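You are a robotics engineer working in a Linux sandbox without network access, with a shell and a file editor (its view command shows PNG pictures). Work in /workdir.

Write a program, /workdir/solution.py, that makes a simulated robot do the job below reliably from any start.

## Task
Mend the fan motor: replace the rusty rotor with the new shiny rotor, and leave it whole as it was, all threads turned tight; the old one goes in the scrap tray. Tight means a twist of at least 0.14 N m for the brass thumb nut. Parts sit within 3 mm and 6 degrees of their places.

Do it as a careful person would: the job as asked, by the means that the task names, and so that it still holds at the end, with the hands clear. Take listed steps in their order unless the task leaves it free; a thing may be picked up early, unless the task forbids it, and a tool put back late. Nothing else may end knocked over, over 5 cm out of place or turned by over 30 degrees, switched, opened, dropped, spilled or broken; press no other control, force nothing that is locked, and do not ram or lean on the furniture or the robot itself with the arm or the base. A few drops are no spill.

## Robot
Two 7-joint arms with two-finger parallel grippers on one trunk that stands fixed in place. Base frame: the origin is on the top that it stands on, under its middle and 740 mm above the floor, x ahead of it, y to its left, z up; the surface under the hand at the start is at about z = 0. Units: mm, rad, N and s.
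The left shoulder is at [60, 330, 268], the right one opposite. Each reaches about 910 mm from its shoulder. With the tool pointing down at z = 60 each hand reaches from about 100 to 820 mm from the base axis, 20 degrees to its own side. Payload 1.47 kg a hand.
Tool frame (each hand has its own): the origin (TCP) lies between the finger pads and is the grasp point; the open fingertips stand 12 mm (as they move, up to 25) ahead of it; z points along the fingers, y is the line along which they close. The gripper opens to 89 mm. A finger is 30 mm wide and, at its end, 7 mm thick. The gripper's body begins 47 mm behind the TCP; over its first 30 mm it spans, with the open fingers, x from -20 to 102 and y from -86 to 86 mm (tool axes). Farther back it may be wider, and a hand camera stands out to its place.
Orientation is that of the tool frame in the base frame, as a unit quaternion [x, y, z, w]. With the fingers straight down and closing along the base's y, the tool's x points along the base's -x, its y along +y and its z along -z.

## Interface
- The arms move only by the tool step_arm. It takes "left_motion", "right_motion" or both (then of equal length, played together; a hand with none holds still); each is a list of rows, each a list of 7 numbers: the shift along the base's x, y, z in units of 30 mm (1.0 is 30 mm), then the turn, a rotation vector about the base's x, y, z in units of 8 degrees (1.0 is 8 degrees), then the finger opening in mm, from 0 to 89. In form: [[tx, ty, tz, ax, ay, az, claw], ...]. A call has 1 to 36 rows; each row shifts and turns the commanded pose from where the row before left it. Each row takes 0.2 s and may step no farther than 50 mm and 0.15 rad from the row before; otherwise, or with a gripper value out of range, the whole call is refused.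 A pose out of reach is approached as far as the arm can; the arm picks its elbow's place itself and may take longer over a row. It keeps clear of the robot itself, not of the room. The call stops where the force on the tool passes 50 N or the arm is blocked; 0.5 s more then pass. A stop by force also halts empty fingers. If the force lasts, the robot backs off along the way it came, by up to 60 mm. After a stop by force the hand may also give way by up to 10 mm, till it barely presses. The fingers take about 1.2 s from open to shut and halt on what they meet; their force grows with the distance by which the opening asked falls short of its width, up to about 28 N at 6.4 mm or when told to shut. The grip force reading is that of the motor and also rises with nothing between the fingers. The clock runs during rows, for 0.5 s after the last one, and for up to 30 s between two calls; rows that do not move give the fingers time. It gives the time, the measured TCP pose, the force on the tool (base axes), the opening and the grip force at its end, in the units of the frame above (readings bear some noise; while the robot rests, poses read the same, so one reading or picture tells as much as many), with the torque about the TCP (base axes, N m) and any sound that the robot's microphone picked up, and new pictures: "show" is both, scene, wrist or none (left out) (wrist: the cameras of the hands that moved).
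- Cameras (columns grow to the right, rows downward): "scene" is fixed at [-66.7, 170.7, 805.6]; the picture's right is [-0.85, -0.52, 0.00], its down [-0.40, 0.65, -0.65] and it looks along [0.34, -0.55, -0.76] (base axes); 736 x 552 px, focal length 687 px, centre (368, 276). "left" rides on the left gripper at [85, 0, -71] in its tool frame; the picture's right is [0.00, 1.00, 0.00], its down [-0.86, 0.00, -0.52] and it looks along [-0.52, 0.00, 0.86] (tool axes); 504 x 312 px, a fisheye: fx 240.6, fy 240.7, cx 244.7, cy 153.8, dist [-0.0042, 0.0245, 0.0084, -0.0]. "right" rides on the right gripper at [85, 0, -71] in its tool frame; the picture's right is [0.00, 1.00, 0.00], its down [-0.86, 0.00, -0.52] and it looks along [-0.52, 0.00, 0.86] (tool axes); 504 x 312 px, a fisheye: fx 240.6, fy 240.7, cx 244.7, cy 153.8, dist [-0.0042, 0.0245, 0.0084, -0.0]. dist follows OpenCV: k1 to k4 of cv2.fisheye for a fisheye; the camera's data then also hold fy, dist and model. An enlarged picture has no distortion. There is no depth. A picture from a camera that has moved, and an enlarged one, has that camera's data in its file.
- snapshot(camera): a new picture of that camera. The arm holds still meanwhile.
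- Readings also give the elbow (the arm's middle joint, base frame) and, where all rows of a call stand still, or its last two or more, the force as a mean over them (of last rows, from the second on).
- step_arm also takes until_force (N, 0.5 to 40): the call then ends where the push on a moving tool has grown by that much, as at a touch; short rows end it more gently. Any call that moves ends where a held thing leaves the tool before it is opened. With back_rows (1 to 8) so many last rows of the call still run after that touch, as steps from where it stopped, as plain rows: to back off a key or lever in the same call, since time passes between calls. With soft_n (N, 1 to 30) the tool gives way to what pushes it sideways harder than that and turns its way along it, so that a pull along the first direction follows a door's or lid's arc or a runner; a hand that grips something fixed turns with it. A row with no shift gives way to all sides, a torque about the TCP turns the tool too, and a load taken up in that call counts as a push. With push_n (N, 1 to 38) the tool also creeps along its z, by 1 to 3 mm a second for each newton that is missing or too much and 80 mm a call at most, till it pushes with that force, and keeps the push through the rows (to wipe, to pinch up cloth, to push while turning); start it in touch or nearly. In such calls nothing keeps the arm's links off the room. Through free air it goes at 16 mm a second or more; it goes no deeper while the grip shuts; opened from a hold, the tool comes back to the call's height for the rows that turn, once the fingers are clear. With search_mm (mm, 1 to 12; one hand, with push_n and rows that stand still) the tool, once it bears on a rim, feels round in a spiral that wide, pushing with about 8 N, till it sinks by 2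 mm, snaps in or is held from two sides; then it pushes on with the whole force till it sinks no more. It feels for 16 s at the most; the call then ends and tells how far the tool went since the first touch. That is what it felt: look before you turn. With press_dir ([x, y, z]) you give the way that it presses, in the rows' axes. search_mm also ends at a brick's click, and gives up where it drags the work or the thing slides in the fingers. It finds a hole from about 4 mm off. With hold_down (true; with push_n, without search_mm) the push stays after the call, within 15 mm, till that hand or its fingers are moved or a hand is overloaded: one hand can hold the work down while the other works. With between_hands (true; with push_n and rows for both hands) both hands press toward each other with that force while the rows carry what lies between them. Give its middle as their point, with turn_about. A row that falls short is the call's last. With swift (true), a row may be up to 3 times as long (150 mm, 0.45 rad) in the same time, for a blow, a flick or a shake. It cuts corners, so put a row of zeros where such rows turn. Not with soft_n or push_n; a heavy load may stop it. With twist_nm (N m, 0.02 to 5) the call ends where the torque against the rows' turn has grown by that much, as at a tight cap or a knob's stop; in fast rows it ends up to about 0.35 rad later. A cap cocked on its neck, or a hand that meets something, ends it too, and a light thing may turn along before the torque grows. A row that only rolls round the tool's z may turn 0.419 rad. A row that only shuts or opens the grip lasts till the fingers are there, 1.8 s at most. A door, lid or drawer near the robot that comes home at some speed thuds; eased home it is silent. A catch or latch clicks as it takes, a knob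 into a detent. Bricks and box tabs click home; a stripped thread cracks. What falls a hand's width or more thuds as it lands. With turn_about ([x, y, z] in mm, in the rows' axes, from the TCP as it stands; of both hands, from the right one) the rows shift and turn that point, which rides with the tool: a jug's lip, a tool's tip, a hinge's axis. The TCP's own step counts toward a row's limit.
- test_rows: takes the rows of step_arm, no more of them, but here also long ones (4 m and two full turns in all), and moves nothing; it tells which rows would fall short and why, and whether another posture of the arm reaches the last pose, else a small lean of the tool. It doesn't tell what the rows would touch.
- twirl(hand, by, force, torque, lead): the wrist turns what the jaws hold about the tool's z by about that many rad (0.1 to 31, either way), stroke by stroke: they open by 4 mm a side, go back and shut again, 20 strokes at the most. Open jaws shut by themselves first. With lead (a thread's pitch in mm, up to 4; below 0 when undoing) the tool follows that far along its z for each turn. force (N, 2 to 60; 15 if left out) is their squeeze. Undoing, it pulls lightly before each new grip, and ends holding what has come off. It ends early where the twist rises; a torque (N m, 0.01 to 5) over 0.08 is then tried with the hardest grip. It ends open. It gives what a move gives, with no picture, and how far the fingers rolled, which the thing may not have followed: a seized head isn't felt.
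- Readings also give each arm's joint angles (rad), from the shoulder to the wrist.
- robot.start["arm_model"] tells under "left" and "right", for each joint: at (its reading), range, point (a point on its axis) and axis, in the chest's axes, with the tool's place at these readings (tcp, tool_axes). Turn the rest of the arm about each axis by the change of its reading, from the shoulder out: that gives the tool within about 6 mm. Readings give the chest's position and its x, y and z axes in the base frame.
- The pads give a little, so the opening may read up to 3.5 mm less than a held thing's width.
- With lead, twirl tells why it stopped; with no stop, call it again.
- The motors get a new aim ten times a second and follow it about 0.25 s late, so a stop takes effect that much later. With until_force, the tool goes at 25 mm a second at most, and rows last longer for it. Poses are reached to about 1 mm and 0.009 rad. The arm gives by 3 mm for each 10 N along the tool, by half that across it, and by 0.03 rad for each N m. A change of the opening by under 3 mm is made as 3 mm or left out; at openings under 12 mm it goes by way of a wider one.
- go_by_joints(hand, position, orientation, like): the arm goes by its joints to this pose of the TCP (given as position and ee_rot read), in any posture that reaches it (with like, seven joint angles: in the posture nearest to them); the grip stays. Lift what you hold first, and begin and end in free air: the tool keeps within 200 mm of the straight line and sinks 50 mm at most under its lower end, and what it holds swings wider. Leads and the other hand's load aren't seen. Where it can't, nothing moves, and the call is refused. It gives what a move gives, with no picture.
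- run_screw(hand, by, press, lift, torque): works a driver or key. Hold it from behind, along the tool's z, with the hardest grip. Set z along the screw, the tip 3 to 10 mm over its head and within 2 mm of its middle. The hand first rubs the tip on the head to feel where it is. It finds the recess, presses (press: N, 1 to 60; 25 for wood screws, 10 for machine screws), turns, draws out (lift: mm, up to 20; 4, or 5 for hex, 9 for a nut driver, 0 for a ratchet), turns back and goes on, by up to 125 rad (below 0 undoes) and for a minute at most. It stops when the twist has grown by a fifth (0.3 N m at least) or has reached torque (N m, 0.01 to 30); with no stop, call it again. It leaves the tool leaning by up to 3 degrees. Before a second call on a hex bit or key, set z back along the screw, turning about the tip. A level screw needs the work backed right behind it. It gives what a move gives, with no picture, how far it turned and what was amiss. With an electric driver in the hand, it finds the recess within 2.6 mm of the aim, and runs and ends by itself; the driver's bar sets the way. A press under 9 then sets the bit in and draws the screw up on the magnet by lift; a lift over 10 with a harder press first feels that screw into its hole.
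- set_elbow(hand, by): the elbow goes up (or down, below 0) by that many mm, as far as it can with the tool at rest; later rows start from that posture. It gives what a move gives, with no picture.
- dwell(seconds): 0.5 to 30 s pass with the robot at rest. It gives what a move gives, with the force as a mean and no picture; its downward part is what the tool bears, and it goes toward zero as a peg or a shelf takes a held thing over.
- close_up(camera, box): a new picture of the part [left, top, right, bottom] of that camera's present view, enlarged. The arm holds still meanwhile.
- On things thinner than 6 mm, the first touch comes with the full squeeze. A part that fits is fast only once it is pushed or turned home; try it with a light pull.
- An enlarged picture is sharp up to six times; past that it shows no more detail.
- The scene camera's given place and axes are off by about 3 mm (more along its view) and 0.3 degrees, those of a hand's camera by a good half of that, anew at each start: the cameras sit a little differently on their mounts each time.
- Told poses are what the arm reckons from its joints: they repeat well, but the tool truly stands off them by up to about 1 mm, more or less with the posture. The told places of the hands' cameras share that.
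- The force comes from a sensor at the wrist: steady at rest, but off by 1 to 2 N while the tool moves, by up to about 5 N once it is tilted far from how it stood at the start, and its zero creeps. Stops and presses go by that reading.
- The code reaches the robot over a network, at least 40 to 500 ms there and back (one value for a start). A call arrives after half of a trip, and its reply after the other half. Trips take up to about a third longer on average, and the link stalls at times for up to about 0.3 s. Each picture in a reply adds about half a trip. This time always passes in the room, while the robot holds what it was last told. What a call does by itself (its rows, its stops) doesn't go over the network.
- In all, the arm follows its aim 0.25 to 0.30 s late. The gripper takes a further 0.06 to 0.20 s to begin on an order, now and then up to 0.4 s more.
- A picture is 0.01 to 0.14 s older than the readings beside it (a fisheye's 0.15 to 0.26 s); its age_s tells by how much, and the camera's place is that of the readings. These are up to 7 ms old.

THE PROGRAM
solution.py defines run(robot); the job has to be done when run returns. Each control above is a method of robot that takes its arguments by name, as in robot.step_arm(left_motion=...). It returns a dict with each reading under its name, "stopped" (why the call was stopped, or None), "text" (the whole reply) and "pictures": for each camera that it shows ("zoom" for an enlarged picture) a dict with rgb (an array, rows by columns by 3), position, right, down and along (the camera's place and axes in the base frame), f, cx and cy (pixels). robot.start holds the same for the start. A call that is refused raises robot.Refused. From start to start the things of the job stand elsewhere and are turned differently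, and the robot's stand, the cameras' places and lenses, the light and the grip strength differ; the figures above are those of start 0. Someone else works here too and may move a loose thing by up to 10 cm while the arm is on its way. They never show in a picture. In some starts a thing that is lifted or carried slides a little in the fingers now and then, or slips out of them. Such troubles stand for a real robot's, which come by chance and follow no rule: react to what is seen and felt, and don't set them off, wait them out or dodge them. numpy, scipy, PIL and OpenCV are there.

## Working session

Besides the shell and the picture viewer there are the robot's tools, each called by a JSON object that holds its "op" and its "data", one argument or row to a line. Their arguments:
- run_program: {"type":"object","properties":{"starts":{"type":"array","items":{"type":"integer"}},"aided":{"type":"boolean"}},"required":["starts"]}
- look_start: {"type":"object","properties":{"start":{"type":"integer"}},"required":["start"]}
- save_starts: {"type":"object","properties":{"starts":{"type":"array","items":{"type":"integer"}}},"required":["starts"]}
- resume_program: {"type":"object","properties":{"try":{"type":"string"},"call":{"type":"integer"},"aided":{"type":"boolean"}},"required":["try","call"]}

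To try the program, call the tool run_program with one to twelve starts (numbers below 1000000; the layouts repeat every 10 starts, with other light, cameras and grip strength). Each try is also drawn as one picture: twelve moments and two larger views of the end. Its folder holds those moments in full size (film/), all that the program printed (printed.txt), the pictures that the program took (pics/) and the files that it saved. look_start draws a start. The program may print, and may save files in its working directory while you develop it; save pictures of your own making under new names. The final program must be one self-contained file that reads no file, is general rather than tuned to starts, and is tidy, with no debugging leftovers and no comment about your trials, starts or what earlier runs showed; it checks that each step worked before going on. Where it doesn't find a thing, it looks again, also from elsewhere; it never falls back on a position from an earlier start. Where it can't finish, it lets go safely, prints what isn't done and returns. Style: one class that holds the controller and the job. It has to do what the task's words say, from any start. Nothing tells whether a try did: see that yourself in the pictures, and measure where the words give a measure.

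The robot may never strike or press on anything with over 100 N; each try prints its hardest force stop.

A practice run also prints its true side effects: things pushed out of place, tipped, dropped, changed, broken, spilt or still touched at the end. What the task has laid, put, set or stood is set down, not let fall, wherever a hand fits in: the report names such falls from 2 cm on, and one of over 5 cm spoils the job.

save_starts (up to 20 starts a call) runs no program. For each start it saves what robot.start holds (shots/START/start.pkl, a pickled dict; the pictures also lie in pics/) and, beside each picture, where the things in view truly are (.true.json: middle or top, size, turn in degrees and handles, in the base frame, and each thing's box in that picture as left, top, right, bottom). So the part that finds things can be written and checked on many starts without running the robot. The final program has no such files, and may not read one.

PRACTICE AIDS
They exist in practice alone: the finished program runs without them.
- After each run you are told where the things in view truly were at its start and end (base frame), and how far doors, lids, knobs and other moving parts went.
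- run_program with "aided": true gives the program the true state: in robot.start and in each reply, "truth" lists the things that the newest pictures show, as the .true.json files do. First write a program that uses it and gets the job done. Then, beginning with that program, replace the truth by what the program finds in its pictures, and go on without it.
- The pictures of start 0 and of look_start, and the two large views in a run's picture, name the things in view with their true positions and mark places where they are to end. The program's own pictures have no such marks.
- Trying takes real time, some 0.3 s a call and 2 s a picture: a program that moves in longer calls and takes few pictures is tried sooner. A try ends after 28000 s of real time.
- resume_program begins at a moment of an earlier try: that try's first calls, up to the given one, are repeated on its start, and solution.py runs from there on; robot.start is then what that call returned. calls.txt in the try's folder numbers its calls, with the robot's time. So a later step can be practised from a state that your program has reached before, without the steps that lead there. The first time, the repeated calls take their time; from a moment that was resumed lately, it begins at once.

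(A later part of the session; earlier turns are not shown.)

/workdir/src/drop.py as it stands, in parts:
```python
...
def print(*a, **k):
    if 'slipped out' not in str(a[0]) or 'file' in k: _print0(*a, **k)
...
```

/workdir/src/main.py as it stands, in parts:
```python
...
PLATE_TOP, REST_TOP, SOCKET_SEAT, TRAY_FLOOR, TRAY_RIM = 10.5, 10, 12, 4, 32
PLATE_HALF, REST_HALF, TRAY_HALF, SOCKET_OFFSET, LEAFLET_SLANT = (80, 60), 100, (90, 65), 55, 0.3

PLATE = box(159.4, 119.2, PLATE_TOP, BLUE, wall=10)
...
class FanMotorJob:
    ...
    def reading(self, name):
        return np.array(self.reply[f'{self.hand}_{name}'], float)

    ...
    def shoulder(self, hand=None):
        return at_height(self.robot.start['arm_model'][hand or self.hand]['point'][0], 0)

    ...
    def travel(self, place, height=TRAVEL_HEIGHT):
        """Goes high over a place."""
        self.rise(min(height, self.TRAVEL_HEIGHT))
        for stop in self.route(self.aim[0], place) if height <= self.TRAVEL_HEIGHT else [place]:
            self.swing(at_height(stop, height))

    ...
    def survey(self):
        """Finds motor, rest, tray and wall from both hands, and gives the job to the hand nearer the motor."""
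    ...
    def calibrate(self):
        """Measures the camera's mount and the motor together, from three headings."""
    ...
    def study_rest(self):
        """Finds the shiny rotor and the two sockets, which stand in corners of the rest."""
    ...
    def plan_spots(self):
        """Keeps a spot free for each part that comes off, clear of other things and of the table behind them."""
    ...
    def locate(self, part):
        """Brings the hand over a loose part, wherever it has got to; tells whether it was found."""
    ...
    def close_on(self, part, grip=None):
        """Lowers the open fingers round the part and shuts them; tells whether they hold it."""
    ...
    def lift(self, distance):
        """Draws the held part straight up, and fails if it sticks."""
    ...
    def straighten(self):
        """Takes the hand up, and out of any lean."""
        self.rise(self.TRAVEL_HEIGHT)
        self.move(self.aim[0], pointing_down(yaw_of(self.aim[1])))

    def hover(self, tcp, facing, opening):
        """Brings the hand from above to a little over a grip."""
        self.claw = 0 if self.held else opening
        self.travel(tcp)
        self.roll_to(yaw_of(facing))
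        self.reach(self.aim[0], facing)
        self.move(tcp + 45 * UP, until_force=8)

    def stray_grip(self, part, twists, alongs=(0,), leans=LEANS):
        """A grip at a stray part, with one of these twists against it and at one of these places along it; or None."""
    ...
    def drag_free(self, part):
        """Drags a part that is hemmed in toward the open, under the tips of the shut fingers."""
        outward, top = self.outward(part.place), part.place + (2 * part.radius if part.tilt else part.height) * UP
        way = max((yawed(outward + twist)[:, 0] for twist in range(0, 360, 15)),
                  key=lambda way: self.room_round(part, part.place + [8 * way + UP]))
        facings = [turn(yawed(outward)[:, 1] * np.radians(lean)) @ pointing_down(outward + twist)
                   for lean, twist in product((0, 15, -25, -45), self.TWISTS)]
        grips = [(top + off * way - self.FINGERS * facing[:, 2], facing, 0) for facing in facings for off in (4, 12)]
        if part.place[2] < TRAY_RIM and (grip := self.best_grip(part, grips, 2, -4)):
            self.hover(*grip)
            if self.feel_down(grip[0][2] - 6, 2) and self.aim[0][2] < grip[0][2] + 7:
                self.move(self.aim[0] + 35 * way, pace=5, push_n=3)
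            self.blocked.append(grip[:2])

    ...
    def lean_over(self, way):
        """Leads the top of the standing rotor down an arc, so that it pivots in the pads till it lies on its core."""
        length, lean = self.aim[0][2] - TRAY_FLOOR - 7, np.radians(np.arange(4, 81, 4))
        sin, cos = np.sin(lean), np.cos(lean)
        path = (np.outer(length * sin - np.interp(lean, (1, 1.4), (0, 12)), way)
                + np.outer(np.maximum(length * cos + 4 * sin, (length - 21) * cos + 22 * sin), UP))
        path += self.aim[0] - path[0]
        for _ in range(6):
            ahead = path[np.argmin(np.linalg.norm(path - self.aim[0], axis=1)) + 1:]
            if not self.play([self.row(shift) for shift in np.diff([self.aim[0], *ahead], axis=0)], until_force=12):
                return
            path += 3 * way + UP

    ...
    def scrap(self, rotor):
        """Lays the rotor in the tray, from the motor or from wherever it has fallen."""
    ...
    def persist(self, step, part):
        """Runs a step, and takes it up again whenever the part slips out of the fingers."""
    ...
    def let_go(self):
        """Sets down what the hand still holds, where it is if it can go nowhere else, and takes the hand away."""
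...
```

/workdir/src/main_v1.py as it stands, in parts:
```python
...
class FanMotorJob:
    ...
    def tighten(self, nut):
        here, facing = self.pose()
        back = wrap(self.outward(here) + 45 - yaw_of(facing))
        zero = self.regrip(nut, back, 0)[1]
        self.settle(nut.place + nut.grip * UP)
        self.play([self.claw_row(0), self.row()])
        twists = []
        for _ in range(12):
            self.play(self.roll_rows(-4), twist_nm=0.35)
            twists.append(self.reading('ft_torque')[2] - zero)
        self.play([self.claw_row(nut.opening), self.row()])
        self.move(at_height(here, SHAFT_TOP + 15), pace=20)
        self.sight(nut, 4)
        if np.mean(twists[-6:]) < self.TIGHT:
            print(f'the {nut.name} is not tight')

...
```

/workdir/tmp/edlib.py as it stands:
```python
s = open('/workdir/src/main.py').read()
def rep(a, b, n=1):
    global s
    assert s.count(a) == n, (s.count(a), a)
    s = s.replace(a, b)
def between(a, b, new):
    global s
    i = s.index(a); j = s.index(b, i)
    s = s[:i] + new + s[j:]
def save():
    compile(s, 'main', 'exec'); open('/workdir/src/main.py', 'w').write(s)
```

View /workdir/tmp/m.png

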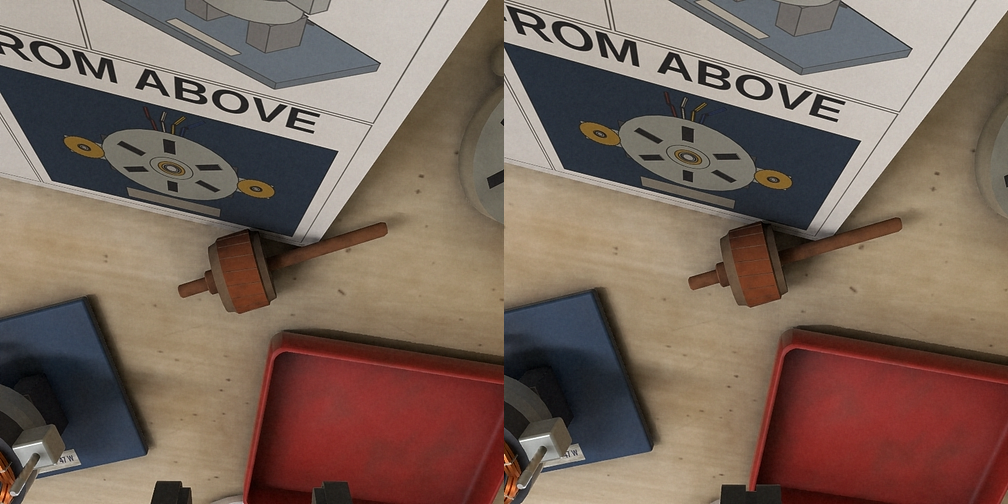

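```bash
cd /workdir/tmp && cat > e86.py <<'E'
from edlib import *
rep("(90, 65), 55, 0.3\n", "(90, 65), 55, 0.65\n")
rep("for facing in facings for off in (4, 12)]", "for off in (-4, 4, 12) for facing in facings]")
rep('''        for _ in range(6):
            if not self.held:
''','''        for _ in range(12):
            if not self.held:
''')
save()
E
python e86.py && cd .. && awk 'length>120' src/main.py; cat > src/drop2.py <<'E'
_P = {'rotor': 1.0}
def _again(self, rotor):
    if not _AGAIN:
        _AGAIN.append(1)
        if self.locate(rotor) and (grip := self.stray_grip(rotor, (0, 180), (0, 50, 70), self.LEANS[:3])):
            self.hover(*grip)
            if self.close_on(rotor, grip):
                self.lift(25); self.straighten(); self.travel(self.motor[0])
                rotor.stray, rotor.spot, rotor.width = False, None, float(self.reading('opening'))
                try: self.travel(self.tray[0])
                finally: rotor.width = 7.8
    self.scrap(rotor)
_AGAIN = []
def _run(self):
    try:
        self.survey(); self.calibrate(); self.study_rest(); self.plan_spots()
        for part in (*self.nuts, self.cover, self.spacer): self.persist(self.take_off, part)
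        try:
            self.persist(self.scrap, self.old_rotor)
            for k in range(3):
                _AGAIN.clear(); self.persist(partial(_again, self), self.old_rotor)
        except RuntimeError as e:
            print(e); self.let_go()
        self.persist(self.put_on, self.new_rotor)
    except self.troubles as e: print(e)
    self.let_go()
    self.travel(self.shoulder() + [-150, 0, 0], 420) if 0 else None
FanMotorJob.run = _run
E
cat src/main.py src/dev.py src/drop.py src/drop2.py > solution.py
```

```text
        grips = [(top + off * way - self.FINGERS * facing[:, 2], facing, 0) for off in (-4, 4, 12) for facing in facings]
```

{"op": "run_program", "data": {
  "starts": [160,161,162,163,164,165,166,167,168,169],
  "aided": true
}}

```text
start 160: the program ran to its end; ended at 922 s after 572 calls; force stops 0; side effects: fm rotor old was dropped, not set down; fm rotor was dropped, not set down; picture: runs/045_start160/film.png
truly, at the start (base frame, mm): fan motor body middle [207.0, -288.0, 63.0], turned -92.0 degrees; shiny rotor middle [272.0, -86.0, 75.0], turned -88.0 degrees; motor end cover middle [207.0, -288.0, 111.0], turned -92.0 degrees; brass thumb nut middle [209.0, -241.0, 122.0], turned -92.0 degrees; brass thumb nut middle [206.0, -336.0, 122.0], turned -92.0 degrees; rusty rotor middle [207.0, -288.0, 103.0], turned -92.0 degrees; scrap tray top [231.0, -563.0, 4.0], turned -109.0 degrees; motor parts rest middle [215.0, -34.0, 15.0], turned -88.0 degrees; scrap tray middle [231.0, -563.0, 16.0], turned -109.0 degrees; fan motor leaflet middle [473.0, -287.0, 133.0], turned -84.0 degrees; blue work t-shirt middle [464.0, 145.0, 43.0], its own corners (two of the hem, then the upper outer ends) [[587.0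, 86.0, 2.0], [471.0, 148.0, 1.0], [486.0, 278.0, 1.0], [481.0, 35.0, 1.0]], the middle of its top edge [345.0, 170.0, 4.0], 14% lying open
truly, at the end (base frame, mm): fan motor body middle [208.0, -288.0, 63.0], turned -93.0 degrees; shiny rotor middle [208.0, -288.0, 103.0], turned 79.0 degrees; nylon spacer middle [100.0, -570.0, 8.0], turned 171.0 degrees; motor end cover middle [251.0, 149.0, 21.0], turned -40.0 degrees; brass thumb nut middle [129.0, -741.0, 8.0], turned 119.0 degrees; brass thumb nut middle [170.0, -760.0, 8.0], turned 155.0 degrees; rusty rotor middle [217.0, -608.0, 30.0], turned 152.0 degrees; scrap tray top [230.0, -566.0, 4.0], turned -110.0 degrees; fan motor leaflet middle [474.0, -288.0, 133.0], turned -84.0 degrees; motor parts rest middle [215.0, -34.0, 15.0], turned -88.0 degrees; scrap tray middle [230.0, -566.0, 16.0], turned -110.0 degrees; blue work t-shirt middle [464.0, 145.0, 43.0], its own corners (two of the hem, then the upper outer ends) [[587.0, 86.0, 2.0], [471.0, 148.0, 1.0], [486.0, 278.0, 1.0], [481.0, 35.0, 1.0]], the middle of its top edge [345.0, 170.0, 4.0], 14% lying open
calls 572 t 922.2 real 1740

start 161: the program ran to its end; ended at 1159 s after 677 calls; force stops 1, the hardest at 108 N; side effects: fm rotor old was dropped, not set down; fm rotor was dropped, not set down; picture: runs/045_start161/film.png
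truly, at the start (base frame, mm): fan motor body middle [190.0, -61.0, 63.0], turned -91.0 degrees; shiny rotor middle [203.0, 101.0, 75.0], turned -85.0 degrees; motor end cover middle [190.0, -61.0, 111.0], turned -91.0 degrees; brass thumb nut middle [191.0, -13.0, 122.0], turned -91.0 degrees; brass thumb nut middle [188.0, -109.0, 122.0], turned -91.0 degrees; rusty rotor middle [190.0, -61.0, 103.0], turned -91.0 degrees; scrap tray top [250.0, -376.0, 4.0], turned -84.0 degrees; fan motor leaflet middle [422.0, -18.0, 133.0], turned -80.0 degrees; scrap tray middle [250.0, -376.0, 16.0], turned -84.0 degrees; motor parts rest middle [143.0, 151.0, 15.0], turned -85.0 degrees
truly, at the end (base frame, mm): fan motor body middle [192.0, -57.0, 63.0], turned -90.0 degrees; shiny rotor middle [192.0, -57.0, 103.0], turned 139.0 degrees; nylon spacer middle [380.0, -470.0, 8.0], turned -162.0 degrees; motor end cover middle [421.0, -380.0, 21.0], turned -164.0 degrees; brass thumb nut middle [432.0, -470.0, 8.0], turned 56.0 degrees; brass thumb nut middle [311.0, -500.0, 8.0], turned 83.0 degrees; rusty rotor middle [117.0, -215.0, 22.0], turned -105.0 degrees; scrap tray top [264.0, -377.0, 4.0], turned -81.0 degrees; fan motor leaflet middle [427.0, -18.0, 133.0], turned -81.0 degrees; motor parts rest middle [143.0, 151.0, 15.0], turned -85.0 degrees; blue work t-shirt middle [436.0, 358.0, 43.0], its own corners (two of the hem, then the upper outer ends) [[560.0, 302.0, 2.0], [442.0, 360.0, 1.0], [454.0, 491.0, 1.0], [456.0, 248.0, 1.0]], the middle of its top edge [316.0, 379.0, 4.0], 14% lying open; scrap tray middle [264.0, -377.0, 16.0], turned -81.0 degrees
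the rusty rotor does not get into the tray
calls 677 t 1159.2 real 2087

start 162: the program ran to its end; ended at 2525 s after 1166 calls; force stops 0; side effects: fm rotor old was dropped, not set down; picture: runs/045_start162/film.png
truly, at the start (base frame, mm): fan motor body middle [261.0, -281.0, 63.0], turned -86.0 degrees; shiny rotor middle [268.0, -54.0, 75.0], turned -76.0 degrees; motor end cover middle [261.0, -281.0, 111.0], turned -86.0 degrees; brass thumb nut middle [258.0, -234.0, 122.0], turned -86.0 degrees; brass thumb nut middle [265.0, -329.0, 122.0], turned -86.0 degrees; rusty rotor middle [261.0, -281.0, 103.0], turned -86.0 degrees; scrap tray top [269.0, -518.0, 4.0], turned -81.0 degrees; fan motor leaflet middle [465.0, -229.0, 133.0], turned -82.0 degrees; blue work t-shirt middle [457.0, 137.0, 43.0], its own corners (two of the hem, then the upper outer ends) [[582.0, 83.0, 2.0], [463.0, 140.0, 1.0], [474.0, 271.0, 1.0], [478.0, 27.0, 1.0]], the middle of its top edge [338.0, 157.0, 4.0], 14% lying open; scrap tray middle [269.0, -518.0, 16.0], turned -81.0 degrees; motor parts rest middle [201.0, -15.0, 15.0], turned -76.0 degrees
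truly, at the end (base frame, mm): fan motor body middle [261.0, -282.0, 63.0], turned -86.0 degrees; shiny rotor middle [199.0, -74.0, 32.0], turned -113.0 degrees; nylon spacer middle [160.0, -611.0, 8.0], turned -170.0 degrees; motor end cover middle [310.0, -701.0, 21.0], turned -160.0 degrees; brass thumb nut middle [400.0, -579.0, 8.0], turned 150.0 degrees; brass thumb nut middle [170.0, -669.0, 8.0], turned 139.0 degrees; rusty rotor middle [222.0, -383.0, 22.0], turned -93.0 degrees; scrap tray top [269.0, -522.0, 4.0], turned -81.0 degrees; motor parts rest middle [200.0, -15.0, 15.0], turned -76.0 degrees; fan motor leaflet middle [465.0, -229.0, 133.0], turned -82.0 degrees; blue work t-shirt middle [457.0, 137.0, 43.0], its own corners (two of the hem, then the upper outer ends) [[582.0, 83.0, 2.0], [463.0, 140.0, 1.0], [474.0, 271.0, 1.0], [478.0, 27.0, 1.0]], the middle of its top edge [338.0, 157.0, 4.0], 14% lying open
the rusty rotor does not get into the tray
the shiny rotor keeps slipping out of the fingers
calls 1166 t 2525.2 real 4382

start 163: the program ran to its end; ended at 1086 s after 767 calls; force stops 0; side effects: fm rotor old was dropped, not set down; picture: runs/045_start163/film.png
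truly, at the start (base frame, mm): fan motor body middle [185.0, -146.0, 63.0], turned -70.0 degrees; shiny rotor middle [251.0, 100.0, 75.0], turned -87.0 degrees; motor end cover middle [185.0, -146.0, 111.0], turned -70.0 degrees; brass thumb nut middle [168.0, -101.0, 122.0], turned -70.0 degrees; brass thumb nut middle [201.0, -191.0, 122.0], turned -70.0 degrees; rusty rotor middle [185.0, -146.0, 103.0], turned -70.0 degrees; scrap tray top [192.0, -399.0, 4.0], turned -89.0 degrees; fan motor leaflet middle [430.0, -140.0, 133.0], turned -96.0 degrees; scrap tray middle [192.0, -399.0, 16.0], turned -89.0 degrees; blue work t-shirt middle [481.0, 287.0, 43.0], its own corners (two of the hem, then the upper outer ends) [[596.0, 214.0, 2.0], [487.0, 289.0, 1.0], [518.0, 417.0, 1.0], [485.0, 175.0, 1.0]], the middle of its top edge [366.0, 325.0, 4.0], 14% lying open; motor parts rest middle [192.0, 152.0, 15.0], turned -87.0 degrees
truly, at the end (base frame, mm): fan motor body middle [185.0, -146.0, 63.0], turned -70.0 degrees; shiny rotor middle [212.0, -57.0, 22.0], turned -9.0 degrees; nylon spacer middle [321.0, -530.0, 8.0], turned -164.0 degrees; motor end cover middle [380.0, -449.0, 21.0], turned -147.0 degrees; brass thumb nut middle [261.0, -540.0, 8.0], turned 119.0 degrees; brass thumb nut middle [379.0, -560.0, 8.0], turned 148.0 degrees; rusty rotor middle [168.0, -310.0, 33.0], turned -80.0 degrees; scrap tray top [192.0, -405.0, 4.0], turned -89.0 degrees; scrap tray middle [192.0, -405.0, 16.0], turned -89.0 degrees; blue work t-shirt middle [481.0, 287.0, 43.0], its own corners (two of the hem, then the upper outer ends) [[596.0, 214.0, 2.0], [487.0, 289.0, 1.0], [518.0, 417.0, 1.0], [485.0, 175.0, 1.0]], the middle of its top edge [366.0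, 325.0, 4.0], 14% lying open
the shiny rotor is not to be seen
calls 767 t 1085.8 real 1955

start 164: the program ran to its end; ended at 702 s after 493 calls; force stops 0; side effects: fm rotor old was dropped, not set down; picture: runs/045_start164/film.png
truly, at the start (base frame, mm): fan motor body middle [219.0, 93.0, 63.0], turned -84.0 degrees; shiny rotor middle [286.0, 328.0, 75.0], turned -94.0 degrees; motor end cover middle [219.0, 93.0, 111.0], turned -84.0 degrees; brass thumb nut middle [214.0, 141.0, 122.0], turned -84.0 degrees; brass thumb nut middle [225.0, 45.0, 122.0], turned -84.0 degrees; rusty rotor middle [219.0, 93.0, 103.0], turned -84.0 degrees; scrap tray top [186.0, -169.0, 4.0], turned -93.0 degrees; fan motor leaflet middle [451.0, 85.0, 133.0], turned -94.0 degrees; scrap tray middle [186.0, -169.0, 16.0], turned -93.0 degrees; motor parts rest middle [235.0, 387.0, 15.0], turned -94.0 degrees
truly, at the end (base frame, mm): fan motor body middle [219.0, 93.0, 63.0], turned -83.0 degrees; shiny rotor middle [236.0, 160.0, 54.0], turned -131.0 degrees; nylon spacer middle [329.0, 701.0, 8.0], turned 23.0 degrees; motor end cover middle [318.0, 590.0, 21.0], turned -57.0 degrees; brass thumb nut middle [390.0, 692.0, 8.0], turned -45.0 degrees; brass thumb nut middle [369.0, 750.0, 8.0], turned -82.0 degrees; rusty rotor middle [166.0, -61.0, 29.0], turned -36.0 degrees; scrap tray top [185.0, -177.0, 4.0], turned -93.0 degrees; blue work t-shirt middle [518.0, 467.0, 43.0], its own corners (two of the hem, then the upper outer ends) [[629.0, 387.0, 2.0], [525.0, 468.0, 1.0], [562.0, 594.0, 1.0], [516.0, 355.0, 1.0]], the middle of its top edge [405.0, 511.0, 4.0], 14% lying open; motor parts rest middle [235.0, 387.0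, 15.0], turned -94.0 degrees
the rusty rotor does not get into the tray
the shiny rotor is not to be seen
calls 469 t 702.4 real 1382

start 165: the program ran to its end; ended at 891 s after 654 calls; force stops 0; side effects: fm rotor old was dropped, not set down; picture: runs/045_start165/film.png
truly, at the start (base frame, mm): fan motor body middle [210.0, -261.0, 63.0], turned -92.0 degrees; shiny rotor middle [257.0, -70.0, 75.0], turned -70.0 degrees; motor end cover middle [210.0, -261.0, 111.0], turned -92.0 degrees; brass thumb nut middle [212.0, -213.0, 122.0], turned -92.0 degrees; brass thumb nut middle [209.0, -309.0, 122.0], turned -92.0 degrees; rusty rotor middle [210.0, -261.0, 103.0], turned -92.0 degrees; scrap tray top [253.0, -564.0, 4.0], turned -86.0 degrees; scrap tray middle [253.0, -564.0, 16.0], turned -86.0 degrees; fan motor leaflet middle [485.0, -229.0, 133.0], turned -87.0 degrees; motor parts rest middle [186.0, -37.0, 15.0], turned -70.0 degrees; blue work t-shirt middle [443.0, 166.0, 43.0], its own corners (two of the hem, then the upper outer ends) [[568.0, 113.0, 2.0], [449.0, 169.0, 1.0], [458.0, 300.0, 1.0], [466.0, 56.0, 1.0]], the middle of its top edge [323.0, 185.0, 4.0], 14% lying open
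truly, at the end (base frame, mm): fan motor body middle [210.0, -261.0, 63.0], turned -92.0 degrees; shiny rotor middle [228.0, -211.0, 69.0], turned -88.0 degrees; nylon spacer middle [291.0, -141.0, 8.0], turned 179.0 degrees; motor end cover middle [418.0, -611.0, 21.0], turned -155.0 degrees; brass thumb nut middle [351.0, -521.0, 8.0], turned 163.0 degrees; brass thumb nut middle [140.0, -611.0, 8.0], turned 123.0 degrees; rusty rotor middle [214.0, -372.0, 22.0], turned 87.0 degrees; scrap tray top [256.0, -594.0, 4.0], turned -89.0 degrees; scrap tray middle [256.0, -594.0, 16.0], turned -89.0 degrees; blue work t-shirt middle [443.0, 166.0, 43.0], its own corners (two of the hem, then the upper outer ends) [[568.0, 113.0, 2.0], [449.0, 169.0, 1.0], [458.0, 300.0, 1.0], [466.0, 56.0, 1.0]], the middle of its top edge [323.0, 185.0, 4.0], 14% lying open
the rusty rotor does not get into the tray
the shiny rotor is not to be seen
calls 654 t 890.5 real 1648

start 166: the program ran to its end; ended at 1599 s after 782 calls; force stops 0; side effects: fm rotor old was dropped, not set down; fm rotor was dropped, not set down; picture: runs/045_start166/film.png
truly, at the start (base frame, mm): fan motor body middle [252.0, -264.0, 63.0], turned -78.0 degrees; shiny rotor middle [240.0, -85.0, 75.0], turned -90.0 degrees; motor end cover middle [252.0, -264.0, 111.0], turned -78.0 degrees; brass thumb nut middle [242.0, -217.0, 122.0], turned -78.0 degrees; brass thumb nut middle [262.0, -311.0, 122.0], turned -78.0 degrees; rusty rotor middle [252.0, -264.0, 103.0], turned -78.0 degrees; scrap tray top [281.0, -554.0, 4.0], turned -91.0 degrees; blue work t-shirt middle [462.0, 152.0, 43.0], its own corners (two of the hem, then the upper outer ends) [[586.0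, 96.0, 2.0], [468.0, 155.0, 1.0], [480.0, 285.0, 1.0], [482.0, 42.0, 1.0]], the middle of its top edge [343.0, 174.0, 4.0], 14% lying open; fan motor leaflet middle [456.0, -293.0, 133.0], turned -88.0 degrees; scrap tray middle [281.0, -554.0, 16.0], turned -91.0 degrees; motor parts rest middle [185.0, -30.0, 15.0], turned -90.0 degrees
truly, at the end (base frame, mm): fan motor body middle [252.0, -265.0, 63.0], turned -79.0 degrees; shiny rotor middle [219.0, -700.0, 63.0], turned 125.0 degrees; nylon spacer middle [170.0, -610.0, 8.0], turned -173.0 degrees; motor end cover middle [420.0, -660.0, 21.0], turned -140.0 degrees; brass thumb nut middle [271.0, 122.0, 8.0], turned -122.0 degrees; brass thumb nut middle [151.0, -681.0, 8.0], turned 122.0 degrees; rusty rotor middle [270.0, -567.0, 26.0], turned 3.0 degrees; scrap tray top [282.0, -565.0, 4.0], turned -91.0 degrees; scrap tray middle [282.0, -565.0, 16.0], turned -91.0 degrees; blue work t-shirt middle [462.0, 152.0, 43.0], its own corners (two of the hem, then the upper outer ends) [[586.0, 96.0, 2.0], [468.0, 155.0, 1.0], [480.0, 285.0, 1.0], [482.0, 42.0, 1.0]], the middle of its top edge [343.0, 174.0, 4.0], 14% lying open
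the shiny rotor cannot be picked up
calls 782 t 1598.8 real 2894

start 167: the program ran to its end; ended at 1404 s after 697 calls; force stops 1, the hardest at 50 N; side effects: fm rotor was dropped, not set down; fm rotor old was dropped, not set down; picture: runs/045_start167/film.png
truly, at the start (base frame, mm): fan motor body middle [205.0, -322.0, 63.0], turned -78.0 degrees; shiny rotor middle [229.0, -110.0, 75.0], turned -87.0 degrees; motor end cover middle [205.0, -322.0, 111.0], turned -78.0 degrees; brass thumb nut middle [194.0, -275.0, 122.0], turned -78.0 degrees; brass thumb nut middle [215.0, -368.0, 122.0], turned -78.0 degrees; rusty rotor middle [205.0, -322.0, 103.0], turned -78.0 degrees; scrap tray top [202.0, -551.0, 4.0], turned -66.0 degrees; blue work t-shirt middle [473.0, 119.0, 43.0], its own corners (two of the hem, then the upper outer ends) [[592.0, 53.0, 2.0], [479.0, 121.0, 1.0], [501.0, 250.0, 1.0], [484.0, 7.0, 1.0]], the middle of its top edge [355.0, 150.0, 4.0], 14% lying open; fan motor leaflet middle [470.0, -298.0, 133.0], turned -73.0 degrees; motor parts rest middle [171.0, -57.0, 15.0], turned -87.0 degrees; scrap tray middle [202.0, -551.0, 16.0], turned -66.0 degrees
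truly, at the end (base frame, mm): fan motor body middle [200.0, -328.0, 63.0], turned -75.0 degrees; shiny rotor middle [161.0, -61.0, 32.0], turned 50.0 degrees; motor end cover middle [330.0, -480.0, 21.0], turned -139.0 degrees; brass thumb nut middle [311.0, -659.0, 8.0], turned 145.0 degrees; brass thumb nut middle [259.0, 121.0, 8.0], turned -64.0 degrees; rusty rotor middle [196.0, -622.0, 30.0], turned 18.0 degrees; scrap tray top [211.0, -578.0, 4.0], turned -70.0 degrees; motor parts rest middle [171.0, -57.0, 15.0], turned -87.0 degrees; fan motor leaflet middle [470.0, -298.0, 133.0], turned -73.0 degrees; blue work t-shirt middle [473.0, 119.0, 43.0], its own corners (two of the hem, then the upper outer ends) [[592.0, 53.0, 2.0], [479.0, 121.0, 1.0], [501.0, 250.0, 1.0], [484.0, 7.0, 1.0]], the middle of its top edge [355.0, 150.0, 4.0], 14% lying open
the shiny rotor cannot be picked up
calls 697 t 1403.5 real 2581

start 168: the program ran to its end; ended at 713 s after 356 calls; force stops 0; side effects: fm rotor old was dropped, not set down; picture: runs/045_start168/film.png
truly, at the start (base frame, mm): fan motor body middle [232.0, -304.0, 63.0], turned -104.0 degrees; shiny rotor middle [263.0, -70.0, 75.0], turned -77.0 degrees; motor end cover middle [232.0, -304.0, 111.0], turned -104.0 degrees; brass thumb nut middle [243.0, -257.0, 122.0], turned -104.0 degrees; brass thumb nut middle [220.0, -350.0, 122.0], turned -104.0 degrees; rusty rotor middle [232.0, -304.0, 103.0], turned -104.0 degrees; scrap tray top [231.0, -517.0, 4.0], turned -87.0 degrees; fan motor leaflet middle [470.0, -291.0, 133.0], turned -81.0 degrees; blue work t-shirt middle [458.0, 139.0, 43.0], its own corners (two of the hem, then the upper outer ends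) [[583.0, 84.0, 2.0], [464.0, 141.0, 1.0], [475.0, 272.0, 1.0], [480.0, 29.0, 1.0]], the middle of its top edge [338.0, 158.0, 4.0], 14% lying open; scrap tray middle [231.0, -517.0, 16.0], turned -87.0 degrees; motor parts rest middle [197.0, -28.0, 15.0], turned -77.0 degrees
truly, at the end (base frame, mm): fan motor body middle [232.0, -304.0, 63.0], turned -104.0 degrees; shiny rotor middle [231.0, -304.0, 103.0], turned -169.0 degrees; nylon spacer middle [201.0, -660.0, 8.0], turned 178.0 degrees; motor end cover middle [401.0, -641.0, 21.0], turned -154.0 degrees; brass thumb nut middle [281.0, -661.0, 8.0], turned 100.0 degrees; brass thumb nut middle [151.0, -701.0, 8.0], turned 127.0 degrees; rusty rotor middle [207.0, -493.0, 26.0], turned -137.0 degrees; scrap tray top [219.0, -510.0, 4.0], turned -82.0 degrees; fan motor leaflet middle [470.0, -291.0, 133.0], turned -81.0 degrees; scrap tray middle [219.0, -510.0, 16.0], turned -82.0 degrees; motor parts rest middle [197.0, -28.0, 15.0], turned -77.0 degrees; blue work t-shirt middle [458.0, 139.0, 43.0], its own corners (two of the hem, then the upper outer ends) [[583.0, 84.0, 2.0], [464.0, 141.0, 1.0], [475.0, 272.0, 1.0], [480.0, 29.0, 1.0]], the middle of its top edge [338.0, 158.0, 4.0], 14% lying open
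the scrap tray is not to be seen
calls 356 t 713.1 real 1336

start 169: the program ran to its end; ended at 1784 s after 1750 calls; force stops 0; side effects: fm rotor old was dropped, not set down; picture: runs/045_start169/film.png
truly, at the start (base frame, mm): fan motor body middle [226.0, 43.0, 63.0], turned -112.0 degrees; shiny rotor middle [277.0, 247.0, 75.0], turned -92.0 degrees; motor end cover middle [226.0, 43.0, 111.0], turned -112.0 degrees; brass thumb nut middle [245.0, 88.0, 122.0], turned -112.0 degrees; brass thumb nut middle [208.0, -1.0, 122.0], turned -112.0 degrees; rusty rotor middle [226.0, 43.0, 103.0], turned -112.0 degrees; scrap tray top [169.0, -186.0, 4.0], turned -90.0 degrees; fan motor leaflet middle [459.0, 43.0, 133.0], turned -99.0 degrees; motor parts rest middle [224.0, 305.0, 15.0], turned -92.0 degrees
truly, at the end (base frame, mm): fan motor body middle [226.0, 43.0, 63.0], turned -112.0 degrees; shiny rotor middle [226.0, 43.0, 103.0], turned -114.0 degrees; nylon spacer middle [329.0, 611.0, 8.0], turned 19.0 degrees; motor end cover middle [300.0, 509.0, 21.0], turned -12.0 degrees; brass thumb nut middle [320.0, 670.0, 8.0], turned 159.0 degrees; brass thumb nut middle [390.0, 650.0, 8.0], turned -61.0 degrees; rusty rotor middle [155.0, -273.0, 36.0], turned -159.0 degrees; scrap tray top [169.0, -187.0, 4.0], turned -90.0 degrees; fan motor leaflet middle [464.0, 41.0, 133.0], turned -99.0 degrees; scrap tray middle [169.0, -187.0, 16.0], turned -90.0 degrees; motor parts rest middle [224.0, 305.0, 15.0], turned -93.0 degrees
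calls 1677 t 1784.4 real 3666
```

```bash
cd /workdir && cat mk.sh && grep -n "passed its limit" runs/045_start161/log.txt | cut -c1-300; grep -n "passed its limit" runs/045_start167/log.txt | cut -c1-300; wc -l src/main.py; awk 'length>120' src/main.py
```

```text
#!/bin/bash
cd /workdir
if [ "$1" = final ]; then cp src/main.py solution.py; elif [ "$1" = drop ]; then cat src/main.py src/dev.py src/drop.py > solution.py; else cat src/main.py src/dev.py > solution.py; fi
python -m py_compile solution.py && wc -l solution.py
695:   335 step8 t563.0 r1091 [ 155.  -216.8   65.6] yaw80.8/tilt11.2 F [-0.8  1.3 -1.7] T [-0.16 -0.08  0.02] op 0.0 0.1 q3 -0.54 {'push_n': 3} stopped in row 7 (right hand): the force on the tool passed its limit at 108 N (the readings are from after the stop); the commanded pose is now the measur
787:   327 step2 t606.2 r1184 [ 195.  -641.4   49.2] yaw-70.0/tilt0.2 F [-0.9  0.5 -0.3] T [-0.05 -0.13  0.  ] op 25.5 0.0 q3 -0.03 {'until_force': 4} stopped in row 2 (right hand): the force on the tool passed its limit at 50 N (the readings are from after the stop); the commanded pose is now the m
1370 src/main.py
        grips = [(top + off * way - self.FINGERS * facing[:, 2], facing, 0) for off in (-4, 4, 12) for facing in facings]
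```

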